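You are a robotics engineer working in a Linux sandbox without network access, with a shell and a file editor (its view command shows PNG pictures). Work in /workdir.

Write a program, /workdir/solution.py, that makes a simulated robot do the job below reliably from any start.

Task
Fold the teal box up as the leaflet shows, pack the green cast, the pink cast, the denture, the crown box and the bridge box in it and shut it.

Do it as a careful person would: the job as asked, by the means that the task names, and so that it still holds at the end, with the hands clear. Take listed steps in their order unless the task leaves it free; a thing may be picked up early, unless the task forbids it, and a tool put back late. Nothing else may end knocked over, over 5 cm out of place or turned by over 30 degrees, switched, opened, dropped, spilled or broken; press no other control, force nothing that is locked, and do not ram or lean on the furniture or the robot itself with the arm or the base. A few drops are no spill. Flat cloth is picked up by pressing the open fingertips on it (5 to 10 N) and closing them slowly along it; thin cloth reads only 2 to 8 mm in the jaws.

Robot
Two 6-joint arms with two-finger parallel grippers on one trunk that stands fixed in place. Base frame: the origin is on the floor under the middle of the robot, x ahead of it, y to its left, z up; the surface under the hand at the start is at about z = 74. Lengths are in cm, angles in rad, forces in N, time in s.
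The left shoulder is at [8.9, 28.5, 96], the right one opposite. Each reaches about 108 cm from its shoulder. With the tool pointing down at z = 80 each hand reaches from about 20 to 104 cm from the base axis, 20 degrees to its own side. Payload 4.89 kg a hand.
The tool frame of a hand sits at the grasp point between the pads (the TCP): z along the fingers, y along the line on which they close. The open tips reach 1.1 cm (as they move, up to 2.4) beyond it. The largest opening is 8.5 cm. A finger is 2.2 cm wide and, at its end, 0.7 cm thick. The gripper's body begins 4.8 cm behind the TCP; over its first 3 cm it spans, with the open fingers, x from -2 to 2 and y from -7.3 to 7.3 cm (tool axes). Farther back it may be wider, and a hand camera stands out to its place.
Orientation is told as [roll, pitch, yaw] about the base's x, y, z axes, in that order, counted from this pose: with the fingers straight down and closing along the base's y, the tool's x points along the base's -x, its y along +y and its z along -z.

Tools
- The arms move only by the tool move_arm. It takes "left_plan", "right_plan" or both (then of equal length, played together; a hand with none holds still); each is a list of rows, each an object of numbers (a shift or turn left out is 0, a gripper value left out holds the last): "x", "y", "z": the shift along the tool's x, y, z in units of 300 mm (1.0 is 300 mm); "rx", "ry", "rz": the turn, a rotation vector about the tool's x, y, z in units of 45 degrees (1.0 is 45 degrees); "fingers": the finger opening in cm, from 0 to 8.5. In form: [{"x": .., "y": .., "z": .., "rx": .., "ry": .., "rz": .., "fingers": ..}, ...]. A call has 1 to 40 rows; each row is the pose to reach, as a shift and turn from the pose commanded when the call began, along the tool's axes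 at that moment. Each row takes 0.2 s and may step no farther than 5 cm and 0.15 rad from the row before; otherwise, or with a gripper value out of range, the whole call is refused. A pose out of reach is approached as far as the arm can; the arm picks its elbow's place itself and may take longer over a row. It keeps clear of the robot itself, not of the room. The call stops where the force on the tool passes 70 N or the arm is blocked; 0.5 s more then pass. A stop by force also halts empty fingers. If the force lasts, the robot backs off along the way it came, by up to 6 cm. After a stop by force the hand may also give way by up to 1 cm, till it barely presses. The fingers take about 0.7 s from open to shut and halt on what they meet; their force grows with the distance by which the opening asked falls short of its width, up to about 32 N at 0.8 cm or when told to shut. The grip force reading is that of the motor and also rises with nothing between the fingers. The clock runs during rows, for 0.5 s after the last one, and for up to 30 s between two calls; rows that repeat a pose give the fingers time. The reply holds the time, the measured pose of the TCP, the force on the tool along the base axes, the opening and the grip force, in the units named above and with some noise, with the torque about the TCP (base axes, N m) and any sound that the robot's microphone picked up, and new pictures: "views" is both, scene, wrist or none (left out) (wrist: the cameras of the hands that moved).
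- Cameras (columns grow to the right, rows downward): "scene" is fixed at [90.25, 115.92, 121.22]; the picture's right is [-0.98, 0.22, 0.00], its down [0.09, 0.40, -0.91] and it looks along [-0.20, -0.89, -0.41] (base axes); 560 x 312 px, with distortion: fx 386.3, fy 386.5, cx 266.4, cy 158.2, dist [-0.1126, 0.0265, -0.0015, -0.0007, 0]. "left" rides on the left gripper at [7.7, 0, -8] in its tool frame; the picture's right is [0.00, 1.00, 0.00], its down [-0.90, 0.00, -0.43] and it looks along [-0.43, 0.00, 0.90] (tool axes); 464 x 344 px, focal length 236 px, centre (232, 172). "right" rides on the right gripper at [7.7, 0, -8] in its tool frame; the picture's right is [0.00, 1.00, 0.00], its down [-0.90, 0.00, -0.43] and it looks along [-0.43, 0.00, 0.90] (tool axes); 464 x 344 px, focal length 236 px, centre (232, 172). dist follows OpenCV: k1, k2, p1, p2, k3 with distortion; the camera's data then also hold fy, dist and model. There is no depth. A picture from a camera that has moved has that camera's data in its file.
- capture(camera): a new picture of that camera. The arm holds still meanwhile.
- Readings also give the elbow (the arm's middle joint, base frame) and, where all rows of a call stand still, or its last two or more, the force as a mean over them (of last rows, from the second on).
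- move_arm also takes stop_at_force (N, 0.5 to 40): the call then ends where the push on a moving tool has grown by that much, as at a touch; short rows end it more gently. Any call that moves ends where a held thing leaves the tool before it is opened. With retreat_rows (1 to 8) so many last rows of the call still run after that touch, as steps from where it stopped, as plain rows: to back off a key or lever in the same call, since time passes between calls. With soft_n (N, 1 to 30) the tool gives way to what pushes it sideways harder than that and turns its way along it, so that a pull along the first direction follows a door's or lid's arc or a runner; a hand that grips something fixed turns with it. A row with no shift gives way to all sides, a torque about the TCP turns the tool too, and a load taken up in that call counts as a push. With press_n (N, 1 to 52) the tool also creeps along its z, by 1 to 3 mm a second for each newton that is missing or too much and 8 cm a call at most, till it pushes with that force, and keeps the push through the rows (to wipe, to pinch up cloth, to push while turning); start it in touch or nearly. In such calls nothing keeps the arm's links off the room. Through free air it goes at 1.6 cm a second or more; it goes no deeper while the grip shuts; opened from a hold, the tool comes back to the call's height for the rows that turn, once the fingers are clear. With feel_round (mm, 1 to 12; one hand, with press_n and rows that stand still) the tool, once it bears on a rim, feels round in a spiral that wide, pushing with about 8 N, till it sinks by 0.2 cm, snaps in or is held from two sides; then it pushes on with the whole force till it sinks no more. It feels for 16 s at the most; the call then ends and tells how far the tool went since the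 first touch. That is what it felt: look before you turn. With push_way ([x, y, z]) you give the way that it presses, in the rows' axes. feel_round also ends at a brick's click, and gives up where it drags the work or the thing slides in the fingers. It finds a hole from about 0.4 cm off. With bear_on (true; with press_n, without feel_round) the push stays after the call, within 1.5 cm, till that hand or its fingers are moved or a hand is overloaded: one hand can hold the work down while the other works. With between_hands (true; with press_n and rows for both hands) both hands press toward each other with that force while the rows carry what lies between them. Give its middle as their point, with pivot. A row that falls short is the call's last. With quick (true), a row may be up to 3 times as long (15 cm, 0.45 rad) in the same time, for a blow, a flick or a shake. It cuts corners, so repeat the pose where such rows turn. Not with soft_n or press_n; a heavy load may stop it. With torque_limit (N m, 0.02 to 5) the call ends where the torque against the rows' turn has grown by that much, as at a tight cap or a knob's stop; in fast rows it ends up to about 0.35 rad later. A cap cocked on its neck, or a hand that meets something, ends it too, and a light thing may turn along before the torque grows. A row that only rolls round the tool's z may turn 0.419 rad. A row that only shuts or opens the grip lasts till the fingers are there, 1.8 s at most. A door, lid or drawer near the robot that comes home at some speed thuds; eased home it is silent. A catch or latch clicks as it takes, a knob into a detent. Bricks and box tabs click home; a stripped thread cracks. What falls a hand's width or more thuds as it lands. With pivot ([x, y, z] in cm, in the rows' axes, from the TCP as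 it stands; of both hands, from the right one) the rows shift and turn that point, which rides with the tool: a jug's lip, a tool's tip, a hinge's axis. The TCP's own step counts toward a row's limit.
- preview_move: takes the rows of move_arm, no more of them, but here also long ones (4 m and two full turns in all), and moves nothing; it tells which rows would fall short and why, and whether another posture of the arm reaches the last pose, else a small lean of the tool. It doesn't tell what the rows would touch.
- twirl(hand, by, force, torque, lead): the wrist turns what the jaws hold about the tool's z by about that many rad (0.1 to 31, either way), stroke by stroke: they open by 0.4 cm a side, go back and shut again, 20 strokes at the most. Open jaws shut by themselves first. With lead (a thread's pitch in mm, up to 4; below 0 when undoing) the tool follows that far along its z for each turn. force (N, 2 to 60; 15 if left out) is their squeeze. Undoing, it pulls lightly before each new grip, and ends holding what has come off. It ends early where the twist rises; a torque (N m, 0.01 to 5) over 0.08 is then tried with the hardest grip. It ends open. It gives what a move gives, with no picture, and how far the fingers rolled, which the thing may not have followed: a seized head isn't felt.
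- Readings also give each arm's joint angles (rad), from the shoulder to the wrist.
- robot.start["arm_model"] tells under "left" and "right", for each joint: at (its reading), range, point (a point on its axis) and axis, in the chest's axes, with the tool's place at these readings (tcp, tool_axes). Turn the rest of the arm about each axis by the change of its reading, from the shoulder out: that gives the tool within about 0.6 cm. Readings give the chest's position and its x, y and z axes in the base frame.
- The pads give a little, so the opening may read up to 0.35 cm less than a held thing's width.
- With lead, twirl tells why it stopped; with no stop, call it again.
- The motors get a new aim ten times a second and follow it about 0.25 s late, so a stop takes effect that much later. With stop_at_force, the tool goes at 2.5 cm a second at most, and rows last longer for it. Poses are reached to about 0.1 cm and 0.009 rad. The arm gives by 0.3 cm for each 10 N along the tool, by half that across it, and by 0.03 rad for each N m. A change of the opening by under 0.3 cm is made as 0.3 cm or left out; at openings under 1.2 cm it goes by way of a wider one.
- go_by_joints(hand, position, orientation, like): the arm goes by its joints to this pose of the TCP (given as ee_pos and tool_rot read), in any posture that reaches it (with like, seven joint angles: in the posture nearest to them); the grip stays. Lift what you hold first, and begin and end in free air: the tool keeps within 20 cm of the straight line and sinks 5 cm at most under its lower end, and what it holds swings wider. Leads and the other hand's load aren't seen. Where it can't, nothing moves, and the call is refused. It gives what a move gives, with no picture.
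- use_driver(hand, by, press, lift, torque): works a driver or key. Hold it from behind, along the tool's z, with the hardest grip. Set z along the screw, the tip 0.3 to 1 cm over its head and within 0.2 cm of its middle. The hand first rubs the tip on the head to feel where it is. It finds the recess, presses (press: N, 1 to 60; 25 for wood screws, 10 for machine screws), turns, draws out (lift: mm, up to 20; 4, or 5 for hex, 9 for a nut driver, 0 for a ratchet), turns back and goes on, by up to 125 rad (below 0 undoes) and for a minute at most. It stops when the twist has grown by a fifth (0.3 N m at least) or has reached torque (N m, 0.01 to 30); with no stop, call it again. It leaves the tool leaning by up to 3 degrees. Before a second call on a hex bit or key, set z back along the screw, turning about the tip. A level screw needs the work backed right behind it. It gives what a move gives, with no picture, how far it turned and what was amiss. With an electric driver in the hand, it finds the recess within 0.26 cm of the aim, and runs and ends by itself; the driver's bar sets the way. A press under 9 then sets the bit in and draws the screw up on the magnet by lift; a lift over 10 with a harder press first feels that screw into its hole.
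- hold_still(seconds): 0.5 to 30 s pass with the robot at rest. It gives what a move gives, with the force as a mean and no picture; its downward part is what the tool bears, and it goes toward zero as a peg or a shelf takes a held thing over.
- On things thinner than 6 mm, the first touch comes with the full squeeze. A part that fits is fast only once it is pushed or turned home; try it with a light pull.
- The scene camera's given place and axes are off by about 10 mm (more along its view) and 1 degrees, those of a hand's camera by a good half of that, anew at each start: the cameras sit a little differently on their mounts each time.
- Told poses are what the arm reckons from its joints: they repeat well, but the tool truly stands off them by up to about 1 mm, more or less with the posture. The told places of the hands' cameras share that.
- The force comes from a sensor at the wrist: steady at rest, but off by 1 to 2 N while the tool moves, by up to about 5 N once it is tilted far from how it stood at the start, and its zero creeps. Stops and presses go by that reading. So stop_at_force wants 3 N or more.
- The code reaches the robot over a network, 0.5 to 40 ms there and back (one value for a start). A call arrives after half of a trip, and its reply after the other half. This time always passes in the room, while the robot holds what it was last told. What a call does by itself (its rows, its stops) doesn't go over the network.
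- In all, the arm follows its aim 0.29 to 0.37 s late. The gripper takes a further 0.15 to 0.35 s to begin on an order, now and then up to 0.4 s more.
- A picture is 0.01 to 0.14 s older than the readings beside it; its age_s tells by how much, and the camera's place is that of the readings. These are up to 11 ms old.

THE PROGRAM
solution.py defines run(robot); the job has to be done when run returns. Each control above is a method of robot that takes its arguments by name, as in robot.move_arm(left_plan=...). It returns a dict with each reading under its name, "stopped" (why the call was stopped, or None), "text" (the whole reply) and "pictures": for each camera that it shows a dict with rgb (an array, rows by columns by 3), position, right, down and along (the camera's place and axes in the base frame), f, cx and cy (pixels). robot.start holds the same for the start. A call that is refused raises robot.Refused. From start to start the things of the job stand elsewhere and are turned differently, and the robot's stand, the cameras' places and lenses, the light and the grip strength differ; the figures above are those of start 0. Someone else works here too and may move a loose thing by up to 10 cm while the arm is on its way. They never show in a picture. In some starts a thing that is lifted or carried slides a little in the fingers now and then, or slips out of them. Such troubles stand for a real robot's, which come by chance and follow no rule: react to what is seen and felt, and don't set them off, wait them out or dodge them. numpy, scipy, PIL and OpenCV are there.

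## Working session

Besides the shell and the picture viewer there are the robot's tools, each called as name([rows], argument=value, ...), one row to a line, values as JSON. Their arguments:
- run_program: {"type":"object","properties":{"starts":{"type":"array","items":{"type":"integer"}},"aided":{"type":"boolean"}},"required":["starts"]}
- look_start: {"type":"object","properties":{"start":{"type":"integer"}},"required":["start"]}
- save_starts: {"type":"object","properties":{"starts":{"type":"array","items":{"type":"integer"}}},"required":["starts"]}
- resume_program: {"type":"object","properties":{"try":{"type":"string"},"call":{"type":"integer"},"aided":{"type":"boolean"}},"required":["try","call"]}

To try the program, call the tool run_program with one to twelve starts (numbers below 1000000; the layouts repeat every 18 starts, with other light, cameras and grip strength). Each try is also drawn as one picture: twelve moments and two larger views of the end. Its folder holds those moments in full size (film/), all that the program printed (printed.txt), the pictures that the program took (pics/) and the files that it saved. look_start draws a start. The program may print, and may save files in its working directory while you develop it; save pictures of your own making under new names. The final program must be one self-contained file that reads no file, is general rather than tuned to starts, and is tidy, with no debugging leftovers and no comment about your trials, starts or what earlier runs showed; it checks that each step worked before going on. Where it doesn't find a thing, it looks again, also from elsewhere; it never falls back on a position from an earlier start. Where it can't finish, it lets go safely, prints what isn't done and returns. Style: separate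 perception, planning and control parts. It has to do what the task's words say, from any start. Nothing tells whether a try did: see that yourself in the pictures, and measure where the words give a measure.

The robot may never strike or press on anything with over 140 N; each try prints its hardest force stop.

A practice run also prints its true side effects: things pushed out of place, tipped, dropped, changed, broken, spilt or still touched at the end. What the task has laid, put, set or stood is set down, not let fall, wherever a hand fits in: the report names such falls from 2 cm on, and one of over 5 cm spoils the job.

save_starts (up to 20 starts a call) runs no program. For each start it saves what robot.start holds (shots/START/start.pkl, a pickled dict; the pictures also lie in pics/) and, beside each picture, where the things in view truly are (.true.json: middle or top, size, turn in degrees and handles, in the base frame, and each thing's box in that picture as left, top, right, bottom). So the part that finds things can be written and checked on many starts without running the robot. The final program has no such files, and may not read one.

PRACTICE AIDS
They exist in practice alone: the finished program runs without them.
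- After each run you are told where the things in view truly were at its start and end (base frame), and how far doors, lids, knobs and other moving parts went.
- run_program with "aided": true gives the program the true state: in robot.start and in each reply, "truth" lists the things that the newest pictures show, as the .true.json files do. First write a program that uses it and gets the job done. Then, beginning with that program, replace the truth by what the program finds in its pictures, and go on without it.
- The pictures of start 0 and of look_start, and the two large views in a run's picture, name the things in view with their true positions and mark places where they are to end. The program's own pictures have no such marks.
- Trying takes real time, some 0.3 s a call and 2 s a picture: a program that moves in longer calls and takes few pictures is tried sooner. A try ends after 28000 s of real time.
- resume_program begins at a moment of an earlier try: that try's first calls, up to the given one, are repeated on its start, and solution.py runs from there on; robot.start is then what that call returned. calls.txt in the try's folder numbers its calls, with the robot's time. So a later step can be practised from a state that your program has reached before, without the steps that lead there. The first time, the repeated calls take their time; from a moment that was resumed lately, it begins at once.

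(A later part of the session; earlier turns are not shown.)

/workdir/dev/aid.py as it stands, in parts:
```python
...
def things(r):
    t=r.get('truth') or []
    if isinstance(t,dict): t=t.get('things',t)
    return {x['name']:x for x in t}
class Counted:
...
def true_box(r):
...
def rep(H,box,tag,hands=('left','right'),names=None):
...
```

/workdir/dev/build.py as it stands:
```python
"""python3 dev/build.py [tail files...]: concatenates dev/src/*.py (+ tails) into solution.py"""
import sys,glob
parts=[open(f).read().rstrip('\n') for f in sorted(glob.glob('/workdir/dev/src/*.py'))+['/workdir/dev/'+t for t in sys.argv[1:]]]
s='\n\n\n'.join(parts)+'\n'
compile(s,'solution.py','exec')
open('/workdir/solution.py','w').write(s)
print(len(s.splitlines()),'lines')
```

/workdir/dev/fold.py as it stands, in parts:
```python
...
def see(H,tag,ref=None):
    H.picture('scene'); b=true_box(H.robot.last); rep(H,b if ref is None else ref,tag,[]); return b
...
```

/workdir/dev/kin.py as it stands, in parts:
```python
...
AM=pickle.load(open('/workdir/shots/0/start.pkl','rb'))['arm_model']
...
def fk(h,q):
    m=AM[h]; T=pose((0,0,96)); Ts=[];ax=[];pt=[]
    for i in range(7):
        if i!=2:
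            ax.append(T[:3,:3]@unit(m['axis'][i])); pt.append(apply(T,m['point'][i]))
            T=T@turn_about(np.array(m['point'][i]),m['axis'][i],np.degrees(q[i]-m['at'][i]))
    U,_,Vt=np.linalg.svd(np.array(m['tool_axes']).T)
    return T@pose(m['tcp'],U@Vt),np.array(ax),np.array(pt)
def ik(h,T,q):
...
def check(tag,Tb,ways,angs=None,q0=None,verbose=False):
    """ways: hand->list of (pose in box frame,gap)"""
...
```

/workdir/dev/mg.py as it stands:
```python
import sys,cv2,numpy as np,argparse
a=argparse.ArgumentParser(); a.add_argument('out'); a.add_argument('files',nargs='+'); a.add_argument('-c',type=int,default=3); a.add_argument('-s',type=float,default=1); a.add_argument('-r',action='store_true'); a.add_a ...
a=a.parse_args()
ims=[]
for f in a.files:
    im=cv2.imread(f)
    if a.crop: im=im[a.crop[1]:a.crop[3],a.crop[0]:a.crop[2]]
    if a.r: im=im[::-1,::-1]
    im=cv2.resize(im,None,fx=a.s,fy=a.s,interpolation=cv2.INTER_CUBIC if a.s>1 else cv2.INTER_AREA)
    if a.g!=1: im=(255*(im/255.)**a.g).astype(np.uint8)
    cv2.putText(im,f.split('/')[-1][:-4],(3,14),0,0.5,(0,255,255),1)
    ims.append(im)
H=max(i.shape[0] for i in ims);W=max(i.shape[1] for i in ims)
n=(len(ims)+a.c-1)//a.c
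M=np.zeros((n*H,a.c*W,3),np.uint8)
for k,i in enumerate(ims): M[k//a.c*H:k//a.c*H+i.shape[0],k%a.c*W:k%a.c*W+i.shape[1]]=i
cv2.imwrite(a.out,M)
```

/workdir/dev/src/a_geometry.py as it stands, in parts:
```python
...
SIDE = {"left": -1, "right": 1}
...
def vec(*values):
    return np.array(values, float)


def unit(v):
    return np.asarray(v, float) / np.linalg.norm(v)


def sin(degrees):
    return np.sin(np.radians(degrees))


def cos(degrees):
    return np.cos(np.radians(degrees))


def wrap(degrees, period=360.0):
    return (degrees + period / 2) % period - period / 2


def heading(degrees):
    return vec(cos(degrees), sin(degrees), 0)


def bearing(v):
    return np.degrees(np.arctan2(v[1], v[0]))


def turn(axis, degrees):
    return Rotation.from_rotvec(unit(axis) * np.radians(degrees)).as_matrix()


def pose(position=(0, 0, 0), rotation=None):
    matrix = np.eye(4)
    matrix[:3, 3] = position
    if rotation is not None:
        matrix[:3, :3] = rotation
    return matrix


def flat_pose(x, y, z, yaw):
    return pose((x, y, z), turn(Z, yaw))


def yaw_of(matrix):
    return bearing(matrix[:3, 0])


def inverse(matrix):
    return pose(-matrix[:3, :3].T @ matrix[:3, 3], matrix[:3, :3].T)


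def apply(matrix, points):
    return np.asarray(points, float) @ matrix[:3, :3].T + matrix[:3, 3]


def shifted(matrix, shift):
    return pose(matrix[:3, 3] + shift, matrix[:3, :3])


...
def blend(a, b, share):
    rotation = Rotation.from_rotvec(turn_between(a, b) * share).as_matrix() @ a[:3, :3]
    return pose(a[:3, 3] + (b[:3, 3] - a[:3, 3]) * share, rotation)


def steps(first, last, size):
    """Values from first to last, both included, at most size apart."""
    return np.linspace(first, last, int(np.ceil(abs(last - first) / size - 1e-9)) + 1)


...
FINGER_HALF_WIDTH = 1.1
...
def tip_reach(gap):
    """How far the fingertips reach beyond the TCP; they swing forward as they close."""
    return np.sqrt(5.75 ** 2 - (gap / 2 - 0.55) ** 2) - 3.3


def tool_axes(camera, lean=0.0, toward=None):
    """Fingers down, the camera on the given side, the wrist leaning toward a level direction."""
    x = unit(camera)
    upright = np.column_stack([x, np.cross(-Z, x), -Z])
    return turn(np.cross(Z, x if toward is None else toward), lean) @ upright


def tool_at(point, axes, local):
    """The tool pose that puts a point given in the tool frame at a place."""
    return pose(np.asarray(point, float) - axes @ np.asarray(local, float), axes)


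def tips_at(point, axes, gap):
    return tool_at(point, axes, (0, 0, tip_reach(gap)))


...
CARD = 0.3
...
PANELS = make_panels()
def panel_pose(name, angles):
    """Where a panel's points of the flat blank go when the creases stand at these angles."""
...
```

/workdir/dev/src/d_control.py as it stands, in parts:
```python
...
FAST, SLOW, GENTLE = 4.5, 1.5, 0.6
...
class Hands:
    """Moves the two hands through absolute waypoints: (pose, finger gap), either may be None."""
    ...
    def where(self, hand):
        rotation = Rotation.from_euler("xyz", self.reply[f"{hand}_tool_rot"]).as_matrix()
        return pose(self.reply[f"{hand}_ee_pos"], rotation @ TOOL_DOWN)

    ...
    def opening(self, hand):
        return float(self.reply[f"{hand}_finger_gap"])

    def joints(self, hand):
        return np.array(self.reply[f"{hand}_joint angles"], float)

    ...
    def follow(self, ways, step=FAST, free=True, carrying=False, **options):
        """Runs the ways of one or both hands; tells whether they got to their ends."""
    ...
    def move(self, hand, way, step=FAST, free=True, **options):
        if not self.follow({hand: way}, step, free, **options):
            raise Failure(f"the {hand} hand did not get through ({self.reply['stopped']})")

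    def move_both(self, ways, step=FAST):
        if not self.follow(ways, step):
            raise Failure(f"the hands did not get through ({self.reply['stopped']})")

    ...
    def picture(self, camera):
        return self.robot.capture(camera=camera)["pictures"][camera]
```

```bash
cd /workdir/dev
cat > chk3.py <<'EOF'
from kin import *
import json,glob
for tilt in(0,10,20,30,40,50,60,70):
    out=[]
    for cam in(1,-1):
        d=heading(10); q=np.array(AM['left']['at']); F=fk('left',q)[0]
        ax=tool_axes(cam*d,tilt,-d); T=tips_at(vec(6,42,75.2)+80*d,ax,6)
        if cam>0: q[6]=2.9
        F=fk('left',q)[0]
        for s in np.linspace(0,1,12): q,e=ik('left',blend(F,T,s),q)
        best=None
        for r in np.arange(80,115,.25):
            q,e=ik('left',tips_at(vec(6,42,75.2)+r*d,ax,6),q)
            if e>.05 or q[3]<.25: break
            best=(r,round(q[6],2),round(q[5],2))
        out.append(best)
    print(tilt,out)
for s in range(18):
    T={}
    for f in glob.glob(f'/workdir/shots/{s}/pics/*.true.json'):
        t=json.load(open(f)); t=t.get('things',t) if isinstance(t,dict) else t
        T.update({x['name']:x for x in t})
    am=pickle.load(open(f'/workdir/shots/{s}/start.pkl','rb'))
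    print(s,[(n[:5],T[n]['centre'][:2],int(T[n]['yaw']),round(float(np.hypot(T[n]['centre'][0]-6,T[n]['centre'][1]-(42 if 'cast' in n else -42))))) for n in('green cast','pink cast','denture','crown box','bridge box') if n in T],T['teal box']['centre'],T['teal box']['yaw'])
EOF
python3 chk3.py | sed 's/np.float64//g'
```

```text
0 [((91.75), (2.99), (1.57)), ((91.75), (-0.15), (1.57))]
10 [((96.25), (3.0), (1.55)), ((96.25), (-0.14), (1.55))]
20 [((100.25), (3.0), (1.52)), ((100.25), (-0.14), (1.52))]
30 [((103.5), (3.01), (1.5)), ((103.5), (-0.13), (1.5))]
40 [((106.0), (3.03), (1.47)), ((106.0), (-0.12), (1.47))]
50 [((107.5), (3.04), (1.45)), ((107.5), (-0.1), (1.45))]
60 [((102.5), (3.05), (1.43)), ((108.0), (-0.08), (1.43))]
70 [((80.0), (3.05), (1.34)), ((107.25), (-0.06), (1.42))]
0 [('green', [87.8, 61.0], 139, 84), ('pink ', [102.7, 57.6], 34, 98), ('dentu', [52.0, -7.0], -132, 58), ('crown', [71.9, -9.0], -21, 74), ('bridg', [44.0, 12.1], -93, 66)] [70.1, 18.4, 74.1] -26.0
1 [('green', [103.0, 62.4], -176, 99), ('pink ', [109.1, 45.5], 178, 103), ('dentu', [68.3, -14.8], -166, 68), ('crown', [48.9, 8.2], 45, 66), ('bridg', [58.4, 2.1], 114, 68)] [72.0, 23.9, 74.1] -28.0
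2 [('green', [107.4, 47.9], 115, 102), ('pink ', [101.0, 66.1], -6, 98), ('dentu', [59.1, 0.6], 17, 68), ('crown', [80.6, -10.5], 133, 81), ('bridg', [43.9, 4.3], 37, 60)] [81.5, 36.2, 74.1] 167.0
3 [('green', [110.9, 46.4], 27, 105), ('pink ', [104.7, 57.2], -163, 100), ('dentu', [59.4, -16.8], 34, 59), ('crown', [47.0, -1.3], -102, 58), ('bridg', [51.7, 16.2], -173, 74)] [78.9, 26.2, 74.1] -40.0
4 [('green', [95.4, 56.3], -20, 91), ('pink ', [105.8, 49.0], 177, 100), ('dentu', [65.8, -3.2], -110, 71), ('crown', [50.4, 3.0], -1, 63), ('bridg', [47.6, 11.2], -110, 68)] [72.3, 25.7, 74.1] -42.0
5 [('green', [103.9, 54.7], -34, 99), ('pink ', [107.3, 44.4], -143, 101), ('dentu', [69.1, -11.9], -35, 70), ('crown', [52.7, 10.1], -156, 70), ('bridg', [50.0, -2.8], -149, 59)] [75.3, 18.6, 74.1] -29.0
6 [('green', [111.5, 49.6], 36, 106), ('pink ', [106.8, 60.3], 71, 102), ('dentu', [64.3, -11.4], 49, 66), ('crown', [45.4, 8.5], 133, 64), ('bridg', [48.6, -0.4], 35, 60)] [83.1, 30.0, 74.1] 148.0
7 [('green', [97.5, 57.7], 9, 93), ('pink ', [105.0, 49.7], -164, 99), ('dentu', [50.1, -5.4], 131, 57), ('crown', [48.4, 13.1], -121, 70), ('bridg', [62.7, -3.7], -34, 68)] [73.6, 23.9, 74.1] -64.0
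8 [('green', [98.0, 60.3], -131, 94), ('pink ', [112.3, 45.9], 90, 106), ('dentu', [54.0, -12.4], -65, 56), ('crown', [51.7, 16.1], 149, 74), ('bridg', [54.8, 0.1], 150, 64)] [74.7, 27.1, 74.1] -48.0
9 [('green', [97.1, 59.7], -35, 93), ('pink ', [112.1, 47.7], 89, 106), ('dentu', [50.1, 0.2], -6, 61), ('crown', [41.9, 4.0], 147, 58), ('bridg', [64.2, -2.4], -61, 70)] [70.4, 24.1, 74.1] -35.0
10 [('green', [106.1, 68.1], 134, 103), ('pink ', [107.3, 48.9], -176, 102), ('dentu', [67.4, -4.4], -79, 72), ('crown', [46.0, 8.7], 37, 65), ('bridg', [53.0, 3.4], 97, 65)] [76.0, 34.3, 74.1] -15.0
11 [('green', [103.4, 56.0], 142, 98), ('pink ', [111.1, 39.9], 161, 105), ('dentu', [55.7, -3.1], -20, 63), ('crown', [48.5, 7.5], -144, 65), ('bridg', [58.4, 11.7], 37, 75)] [81.5, 23.2, 74.1] 166.0
12 [('green', [107.9, 60.7], -25, 104), ('pink ', [97.4, 54.1], -103, 92), ('dentu', [66.9, -14.9], 86, 67), ('crown', [56.1, -1.1], -161, 65), ('bridg', [53.3, 10.8], 155, 71)] [75.7, 22.2, 74.1] -31.0
13 [('green', [106.1, 62.8], 62, 102), ('pink ', [99.4, 53.7], -60, 94), ('dentu', [56.0, -14.4], -77, 57), ('crown', [51.5, 15.8], -12, 74), ('bridg', [52.1, 1.2], 165, 63)] [76.1, 22.6, 74.1] -17.0
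14 [('green', [89.0, 60.5], 85, 85), ('pink ', [109.8, 59.7], 74, 105), ('dentu', [68.6, -4.7], -116, 73), ('crown', [53.1, 5.2], 60, 67), ('bridg', [49.9, -2.9], 165, 59)] [77.0, 29.7, 74.1] -57.0
15 [('green', [98.4, 56.9], -37, 94), ('pink ', [108.8, 54.6], 64, 104), ('dentu', [78.9, -6.2], 153, 81), ('crown', [58.7, -13.7], 165, 60), ('bridg', [51.4, 6.2], 32, 66)] [74.0, 20.1, 74.1] -16.0
16 [('green', [90.5, 57.6], 100, 86), ('pink ', [109.5, 57.4], 163, 105), ('dentu', [62.8, -9.1], -154, 66), ('crown', [78.0, -5.4], -56, 81), ('bridg', [41.4, 0.6], -70, 55)] [65.3, 19.3, 74.1] -22.0
17 [('green', [109.3, 46.8], 143, 103), ('pink ', [103.7, 59.0], 59, 99), ('dentu', [81.2, -5.6], 127, 84), ('crown', [60.1, -1.5], 179, 68), ('bridg', [43.8, 5.4], 80, 61)] [73.7, 22.9, 74.1] -52.0
```

```bash
cd /workdir && cat > dev/pack.py <<'EOF'
KIND={'green cast':(90,0,5.0,1.35,(-.7,4.1,107)),'pink cast':(90,0,5.0,1.35,(4.7,2.6,-31)),'denture':(0,1.2,6.25,.9,(-2.5,-3.4,178)),'crown box':(0,0,4.2,1.1,(-6.3,1.6,90)),'bridge box':(90,0,3.8,1.1,(4.4,-3.3,-89))}
BASE={'left':vec(6,42,0),'right':vec(6,-42,0)}
def twist_of(h,T): return wrap(bearing(T[:3,0])-bearing(BASE[h]-T[:3,3]))
def swing(h,a,b):
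    ta,tb=twist_of(h,a),twist_of(h,b); n=int(abs(tb-ta)/60)+1; way=[]
    for k in range(1,n):
        p=a[:3,3]+(b-a)[:3,3]*k/n; way.append((pose(p,tool_axes(heading(bearing(BASE[h]-p)+ta+(tb-ta)*k/n))),None))
    return way+[(b,None)]
def at_z(T,z): return shifted(T,(z-T[2,3])*Z)
def item(H,h,name):
    t=things(H.robot.capture(camera=h))[name]; return flat_pose(*t['centre'][:2],t['foot_top_z'][0],t['yaw'])
def fetch(H,name,to):
    h='left'; F=item(H,'scene',name); d=unit((F[:3,3]-BASE[h])*(1,1,0)); r=np.linalg.norm((F[:3,3]-BASE[h])[:2])
    tilt=np.interp(r,(90,94,98,101.5,104,106),(0,10,20,30,40,50)); ax=tool_axes(d,tilt,-d)
    ax=tool_axes(-d,min(tilt,30),-d) if tilt<=30 else ax
    g=tips_at(F[:3,3]+d*.5+Z*(.35+1.1*sin(tilt)),ax,6.5)
    pre=shifted(g,-d*8+Z*10)
    H.move(h,swing(h,H.aim[h],pre)+[(shifted(g,-d*3+3*Z),8.5),(g,8.5)]); H.move(h,[(None,0)]*5,free=False); print('far',tilt,H.opening(h),H.joints(h))
    p=shifted(g,(to-F[:3,3])*(1,1,0))
    H.move(h,[(shifted(g,-d*2+1.5*Z),0),(shifted(p,1.5*Z),0),(shifted(p,.3*Z),0)]); H.move(h,[(p,0)]+[(p,8.5)]*4+[(shifted(p,10*Z),8.5)],free=False)
def pack(H,h,name):
    axis,off,w,z,(x,y,yaw)=KIND[name]; F=item(H,'scene',name); box=true_box(H.robot.last); G=box@flat_pose(x,y,CARD,yaw)
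    opts=[tips_at(vec(0,off,z),tool_axes(heading(axis+k)),w) for k in(90,-90)]
    loc=min(opts,key=lambda L:max(abs(twist_of(h,F@L)),abs(twist_of(h,G@L)))); g,p=F@loc,G@loc
    print(name,twist_of(h,g),twist_of(h,p))
    H.move(h,[(at_z(H.aim[h],96),8.5)]+swing(h,at_z(H.aim[h],96),at_z(g,96))+[(shifted(g,4*Z),8.5),(g,8.5)]); print(H.joints(h))
    H.move(h,[(None,0)]*5,free=False); print('gap',H.opening(h))
    hz=98 if h=='left' else 86
    H.move(h,[(at_z(g,hz),0)]+swing(h,at_z(g,hz),at_z(p,hz))+[(shifted(p,6*Z),0)]); print(H.joints(h))
    H.move(h,[(shifted(p,1*Z),0)]); H.follow({h:[(shifted(p,-.3*Z),0)]},GENTLE,False,stop_at_force=3); rep(H,box,'down',[h],['lid'])
    H.aim[h]=H.where(h); H.move(h,[(None,w+.7)]*4+[(shifted(p,6*Z),None),(at_z(p,96),None)])
    F2=item(H,'scene',name); b2=true_box(H.robot.last); d=inverse(b2)@F2; print('placed',d[:3,3],yaw_of(d)); rep(H,box,'box',[],['lid'])
EOF
cat > dev/t11.py <<'EOF'
def run(robot):
    robot=Counted(robot,208); H=Hands(robot)
    H.move_both({'left':[(at_z(H.aim['left'],104),8.5),(pose((62,35,104),tool_axes(-X)),8.5)],'right':[(at_z(H.aim['right'],106),8.5),(pose((55,-30,104),tool_axes(-X)),8.5)]})
    pack(H,'left','green cast'); H.move('left',swing('left',H.aim['left'],pose((62,35,100),tool_axes(-X))))
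    fetch(H,'pink cast',vec(81,36,74)); pack(H,'left','pink cast'); H.move('left',swing('left',H.aim['left'],pose((50,38,100),tool_axes(-X))))
    for n in('denture','crown box','bridge box'): pack(H,'right',n)
    H.move('right',swing('right',H.aim['right'],pose((54,0,100),tool_axes(-X)))); H.picture('right'); H.move('right',[(pose((52,-22,100),tool_axes(-X)),None)]); see(H,'end')
EOF
python3 dev/build.py aid.py fold.py pack.py t11.py
```

```text
644 lines
```

resume_program(try="runs/029_start0", call=208, aided=true)

```text
start 0: the program ran to its end; ended at 495 s after 52 calls; force stops 0; side effects: none; picture: runs/033_start0/film.png
truly, at the start (base frame, cm): teal box middle [70.1, 18.4, 74.1], turned -26.0 degrees; green cast middle [87.8, 61.0, 75.3], turned 139.0 degrees; teal box inside top [70.2, 18.5, 74.3], turned -26.0 degrees; pink cast middle [102.7, 57.6, 75.3], turned 34.0 degrees; denture middle [52.0, -7.0, 75.0], turned -132.0 degrees; crown box middle [71.9, -9.0, 75.1], turned -21.0 degrees; bridge box middle [44.0, 12.1, 75.1], turned -93.0 degrees; teal box left back ear middle [63.7, 33.5, 74.1], turned to 0.0 degrees (shut 90.0, open 0.0); teal box left side middle [59.0, 23.9, 74.1], turned to 0.0 degrees (shut 90.0, open 0.0); teal box inner wall middle [62.5, 3.1, 74.1], turned to -0.0 degrees (shut 90.0, open 0.0); teal box left lid wing middle [69.5, 42.8, 74.1], turned to 0.0 degrees (shut 90.0, open 0.0); teal box wall top middle [63.9, 5.8, 74.1], turned to -0.0 degrees (shut 90.0, open 0.0); teal box front wall middle [65.2, 8.6, 74.1], turned to -0.0 degrees (shut 90.0, open 0.0); teal box left front ear middle [54.2, 14.2, 74.1], turned to -0.0 degrees (shut 90.0, open 0.0); teal box back wall middle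 [74.9, 28.2, 74.1], turned to -0.0 degrees (shut 90.0, open 0.0); teal box right front ear middle [76.4, 3.2, 74.1], turned to -0.0 degrees (shut 90.0, open 0.0)
truly, at the end (base frame, cm): teal box middle [54.1, 5.3, 74.1], turned -66.0 degrees; green cast middle [57.5, 7.6, 75.6], turned 40.0 degrees; teal box inside top [54.3, 5.4, 74.3], turned -66.0 degrees; pink cast middle [58.4, 2.1, 75.6], turned -97.0 degrees; denture middle [49.9, 6.3, 75.3], turned 111.0 degrees; crown box middle [53.0, 11.6, 75.4], turned 24.0 degrees; bridge box middle [52.8, -0.1, 75.4], turned -155.0 degrees; teal box left lid wing middle [66.2, 22.2, 83.7], turned to 50.9 degrees (shut 90.0, open 0.0); teal box right side middle [58.0, -3.5, 76.9], turned to 90.2 degrees (shut 90.0, open 0.0); teal box wall top middle [46.9, 2.2, 79.6], turned to 94.4 degrees (shut 90.0, open 0.0); teal box left side middle [50.2, 14.2, 76.9], turned to 89.9 degrees (shut 90.0, open 0.0); teal box front wall middle [46.6, 2.0, 76.9], turned to 89.5 degrees (shut 90.0, open 0.0); teal box inner wall middle [47.3, 2.3, 76.9], turned to 84.9 degrees (shut 90.0, open 0.0); teal box left back ear middle [58.7, 14.7, 76.9], turned to 86.0 degrees (shut 90.0, open 0.0); teal box right back ear middle [64.1, 2.4, 76.9], turned to 86.4 degrees (shut 90.0, open 0.0); teal box lid flap middle [76.6, 15.3, 89.2], turned to 52.8 degrees (shut 90.0, open 0.0)
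truly, parts that move: teal box left back ear turns from 90 (shut) to 0 (open) degrees: 0 at the start, 0 to 86 on the way, 86 at the end; teal box left side turns from 90 (shut) to 0 (open) degrees: 0 at the start, 0 to 89.9 on the way, 89.9 at the end; teal box inner wall turns from 90 (shut) to 0 (open) degrees: -0 at the start, -0 to 84.9 on the way, 84.9 at the end; teal box left lid wing turns from 90 (shut) to 0 (open) degrees: 0 at the start, 0 to 50.9 on the way, 50.9 at the end; teal box wall top turns from 90 (shut) to 0 (open) degrees: -0 at the start, -0 to 94.4 on the way, 94.4 at the end; teal box front wall turns from 90 (shut) to 0 (open) degrees: -0 at the start, -0 to 89.5 on the way, 89.5 at the end; teal box left front ear turns from 90 (shut) to 0 (open) degrees: -0 at the start, -0 to -0 on the way, -0 at the end; teal box back wall turns from 90 (shut) to 0 (open) degrees: -0 at the start, -0 to 37.8 on the way, 37.8 at the end
 box -0.00,-0.02,-0.0 z74.1 tl0 |l [-0.61  4.14  1.59] F[-0.2 -1.   0.4] M[18. -1. -1.] g4.99 | LID=-0
placed [-0.62  3.97  0.3 ] 107.09210132517694
[217] box t=407 box 0.01,0.01,0.0 z74.1 tl0 | LID=-0
far 19.875606175870466 5.95 [-0.3   1.33  0.    0.49  2.17  1.52 -0.14]
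pink cast 31.731986567144133 -59.7832442383816
[-0.1   0.85  0.    1.33  2.19  1.57  0.38]
gap 4.99
[ 0.45  0.57  0.    1.65  2.23  1.57 -1.25]
   STOPPED 229 stopped in row 3 (left hand): the force on the tool changed by as much as was asked; the commanded pose now lies on the row's line, as far along as the tool got
[229] down t=436 box -0.01,-0.01,-0.1 z74.1 tl0 |l [4.74 2.62 1.5 ] F[-0.2 -1.   0.2] M[19.  0.  2.] g4.99 | LID=-0
placed [4.69 2.63 0.3 ] -30.89379269610425
[231] box t=439 box -0.01,-0.02,-0.0 z74.1 tl0 | LID=-0
denture 126.77811699069457 -26.225722429524097
[-0.07  0.46  0.    2.11  2.57  1.57 -2.48]
gap 6.24
[0.63 0.56 0.   1.7  2.26 1.57 0.24]
   STOPPED 238 stopped in row 3 (right hand): the force on the tool changed by as much as was asked; the commanded pose now lies on the row's line, as far along as the tool got
[238] down t=458 box -0.00,-0.02,-0.0 z74.1 tl0 |r [-2.55 -4.61  1.19] F[-0.2  0.3  1.7] M[-8. -2. -2.] g6.24 | LID=-0
placed [-2.59 -3.45  0.3 ] 177.18910656969766
[240] box t=460 box 0.00,-0.01,-0.1 z74.1 tl0 | 
crown box 63.28940686250036 65.00278666911225
[-0.12  0.59  0.    1.85  2.43  1.57 -1.33]
gap 4.21
[ 0.66  0.69  0.    1.46  2.15  1.57 -1.33]
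   STOPPED 246 stopped in row 3 (right hand): the force on the tool changed by as much as was asked; the commanded pose now lies on the row's line, as far along as the tool got
[246] down t=474 box 0.00,0.00,0.0 z74.1 tl0 |r [-6.28  1.59  1.36] F[-0.4  0.3  0.8] M[-4. -5.  0.] g4.21 | 
placed [-6.19  1.53  0.3 ] 90.19022129988629
[248] box t=477 box -0.00,-0.01,-0.0 z74.1 tl0 | LID=-0
bridge box 60.99665415548856 -17.038671229580302
[ 0.15  0.35  0.    2.29  2.63  1.57 -1.36]
gap 3.8
[0.52 0.52 0.   1.74 2.26 1.57 0.08]
   STOPPED 254 stopped in row 3 (right hand): the force on the tool changed by as much as was asked; the commanded pose now lies on the row's line, as far along as the tool got
[254] down t=489 box -0.00,0.00,0.0 z74.1 tl0 |r [ 4.4  -3.27  1.42] F[-0.7 -0.   2. ] M[-11.  -6.  -1.] g3.80 | LID=-0
placed [ 4.43 -3.38  0.3 ] -88.81089343030234
[256] box t=492 box 0.00,0.01,0.0 z74.1 tl0 | 
[260] end t=495 box 0.00,0.00,0.0 z74.1 tl0 | LS=90 RS=90 LBE=86 RBE=86 FW=90 WT=94 IW=85 FLAP=53 LW=51
```

```bash
cd /workdir && head -22 runs/033_start0/printed.txt; python3 dev/mg.py v/a.png runs/033_start0/pics/*right.png -c 3 -s 1.5
```

```text
green cast -54.07643862778116 -105.45093935693927
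[-0.39  1.05  0.    0.93  1.97  1.57 -1.1 ]
gap 4.99
[ 0.37  0.51  0.    1.76  2.27  1.57 -2.05]
   STOPPED 215 stopped in row 3 (left hand): the force on the tool changed by as much as was asked; the commanded pose now lies on the row's line, as far along as the tool got
[215] down t=404 box -0.00,-0.02,-0.0 z74.1 tl0 |l [-0.61  4.14  1.59] F[-0.2 -1.   0.4] M[18. -1. -1.] g4.99 | LID=-0
placed [-0.62  3.97  0.3 ] 107.09210132517694
[217] box t=407 box 0.01,0.01,0.0 z74.1 tl0 | LID=-0
far 19.875606175870466 5.95 [-0.3   1.33  0.    0.49  2.17  1.52 -0.14]
pink cast 31.731986567144133 -59.7832442383816
[-0.1   0.85  0.    1.33  2.19  1.57  0.38]
gap 4.99
[ 0.45  0.57  0.    1.65  2.23  1.57 -1.25]
   STOPPED 229 stopped in row 3 (left hand): the force on the tool changed by as much as was asked; the commanded pose now lies on the row's line, as far along as the tool got
[229] down t=436 box -0.01,-0.01,-0.1 z74.1 tl0 |l [4.74 2.62 1.5 ] F[-0.2 -1.   0.2] M[19.  0.  2.] g4.99 | LID=-0
placed [4.69 2.63 0.3 ] -30.89379269610425
[231] box t=439 box -0.01,-0.02,-0.0 z74.1 tl0 | LID=-0
denture 126.77811699069457 -26.225722429524097
[-0.07  0.46  0.    2.11  2.57  1.57 -2.48]
gap 6.24
[0.63 0.56 0.   1.7  2.26 1.57 0.24]
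   STOPPED 238 stopped in row 3 (right hand): the force on the tool changed by as much as was asked; the commanded pose now lies on the row's line, as far along as the tool got
```

```bash
cd /workdir
cat > dev/p3.py <<'EOF'
def cup_crease(name, angles, place, reach, depth, slant=0.0, stand_off=0.0, fold=100.0):
    """One fingertip on the outer face of a panel, the other on that of the panel it hangs from.

    The wrist slants along the crease toward the flap's end, or toward the right side.
    """
    panel = PANELS[name]
    outward = vec(*panel.outward, 0)
    along = np.abs(np.cross(outward, Z))
    crease = vec(*panel.crease, 0) * (1 - along) + place * along + stand_off * outward
    on_parent = crease - reach * outward
    on_panel = (crease + (depth * cos(fold) + CARD / 2 * sin(fold)) * outward
                + (depth * sin(fold) + CARD / 2 * (1 - cos(fold))) * Z)
    across = unit(on_panel - on_parent)
    inward = np.cross(np.cross(outward, Z), across)
    z, x = cos(slant) * inward - sin(slant) * along, sin(slant) * inward + cos(slant) * along
    gap = np.linalg.norm(on_panel - on_parent)
    local = tool_at((on_panel + on_parent) / 2, np.column_stack([x, np.cross(z, x), z]),
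                    (FINGER_HALF_WIDTH * np.sign(slant), 0, tip_reach(gap)))
    return panel_pose(panel.parent, angles) @ local, gap


def half_turned(waypoint):
    return waypoint[0] @ pose(rotation=turn(Z, 180)), waypoint[1]


def cup_wing(hand, lid, stand_off=0.0):
    return cup_crease(f"{hand} wing", {"back wall": 89, "lid": lid}, 24.3, 4.5, 2.6, 42, stand_off)


def plan_sweep(first, last):
    way = []
    for angle in steps(first, last, 8):
        angles = {"back wall": min(angle, 86), "lid": max(0, angle - 86)}
        crease = apply(panel_pose("lid", angles), vec(3.0, 28.85, 0))
        way.append((tool_at(crease - 2.0 * Z, tool_axes(-Y if 0 else X), (0, 0, tip_reach(0))), 0.0))
    return [(shifted(p, 1.0 * Y), g) for p, g in way]
EOF
cat > dev/chk4.py <<'EOF'
from kin import *
exec(open('src/c_planning.py').read());exec(open('p2.py').read());exec(open('p3.py').read())
Tb=flat_pose(54,5.3,74,-66)
A={'left side':90,'right side':90,'left front ear':90,'right front ear':90,'front wall':90,'wall top':90,'inner wall':90,'left back ear':89,'right back ear':89,'flap':53,'left wing':52,'right wing':52}
check('sweep',Tb,{'right':plan_sweep(30,98)},[{**A,"back wall": min(a, 86), "lid": max(0, a - 86)} for a in steps(30,98,8)])
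check('hook',Tb,{'right':plan_sweep(98,98),'left':[cup_wing('left',12,2.7)]},{**A,'back wall':89,'lid':12})
S=steps(12,68,4)
check('cup',Tb,{h:[cup_wing(h,a) for a in S] for h in SIDE},[{**A,'back wall':89,'lid':a,'left wing':100,'right wing':100} for a in S])
B={**A,'back wall':89,'lid':68,'left wing':89,'right wing':89}
for f in(lambda w:w,half_turned):
  back=f(cup_crease('lid',B,-3,2.5,3.0,0,fold=68))
  check('back',Tb,{'left':[back],'right':[cup_wing('right',68)]},B)
for f in(lambda w:w,half_turned):
  S=steps(60,77,3)
  check('flap',Tb,{'left':[back],'right':[f(cup_crease('flap',{**B,'lid':a},2,4,2.3,0,fold=108)) for a in S]},[{**B,'lid':a,'flap':108} for a in S])
for w in(cup_wing('left',12),cup_wing('right',68),back,cup_crease('flap',{**B,'lid':72},2,4,2.3,0,fold=108)): print(w[0].round(2),w[1])
EOF
cd dev; python3 chk4.py
```

```text
sweep {'arm': 99.0, 'table': -0.96, 'err': 4.68} | r elbow>0.03 j5 1.57..1.57 j6 -1.49..-1.47
     {'right body lid': (-3.9, 0), 'right body flap': (-2.72, 0), 'right body right wing': (0.35, 0), 'right finger lid': (-0.38, 9), 'right finger flap': (-0.32, 1)}
hook {'arm': 6.78, 'table': 16.82, 'err': 0.0} | r elbow>1.24 j5 1.57..1.57 j6 -1.47..-1.47 | l elbow>1.84 j5 0.99..0.99 j6 0.78..0.78
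cup {'arm': 8.09, 'table': 9.48, 'err': 0.0} | l elbow>1.79 j5 0.97..1.53 j6 0.83..1.08 | r elbow>0.82 j5 1.10..1.20 j6 0.26..0.33
     {'left finger left wing': (0.17, 14), 'right finger right wing': (0.17, 14)}
back {'arm': 9.08, 'table': 3.28, 'err': 0.0} | l elbow>1.15 j5 1.14..1.14 j6 1.91..1.91 | r elbow>2.07 j5 1.10..1.10 j6 0.26..0.26
     {'left finger back wall': (0.11, 0), 'left finger lid': (0.1, 0), 'right finger right wing': (-0.26, 0)}
back {'arm': 9.08, 'table': 3.28, 'err': 0.0} | l elbow>1.15 j5 1.14..1.14 j6 -1.23..-1.23 | r elbow>2.07 j5 1.10..1.10 j6 0.26..0.26
     {'left finger back wall': (0.11, 0), 'left finger lid': (0.1, 0), 'right finger right wing': (-0.26, 0)}
flap {'arm': 7.78, 'table': 3.28, 'err': 0.0} | l elbow>1.15 j5 1.14..1.14 j6 -1.23..-1.23 | r elbow>1.74 j5 1.58..1.63 j6 -1.43..-1.42
     {'left finger back wall': (0.11, 6), 'left finger lid': (-0.35, 0), 'right finger lid': (0.11, 6), 'right finger flap': (0.05, 6)}
flap {'arm': 7.78, 'table': 3.28, 'err': 0.0} | l elbow>1.15 j5 1.14..1.14 j6 -1.23..-1.23 | r elbow>1.74 j5 1.58..1.63 j6 1.71..1.72
     {'left finger back wall': (0.11, 6), 'left finger lid': (-0.35, 0), 'right finger lid': (0.11, 6), 'right finger flap': (0.05, 6)}
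[[ 0.37 -0.84  0.41 -8.06]
 [-0.69 -0.54 -0.48  6.8 ]
 [ 0.62 -0.1  -0.78 16.82]
 [ 0.    0.    0.    1.  ]] 5.009699324760404
[[-0.37 -0.84 -0.41  8.06]
 [-0.9   0.21  0.37 -1.83]
 [-0.23  0.5  -0.83 10.7 ]
 [ 0.    0.    0.    1.  ]] 5.009699324760404
[[-1.   -0.    0.   -3.  ]
 [-0.    0.59 -0.81  8.68]
 [ 0.   -0.81 -0.59  6.33]
 [ 0.    0.    0.    1.  ]] 4.735725389480493
[[ 1.    0.    0.    2.  ]
 [ 0.   -0.96  0.27 -4.91]
 [ 0.   -0.27 -0.96 11.02]
 [ 0.    0.    0.    1.  ]] 4.178575102118625
```

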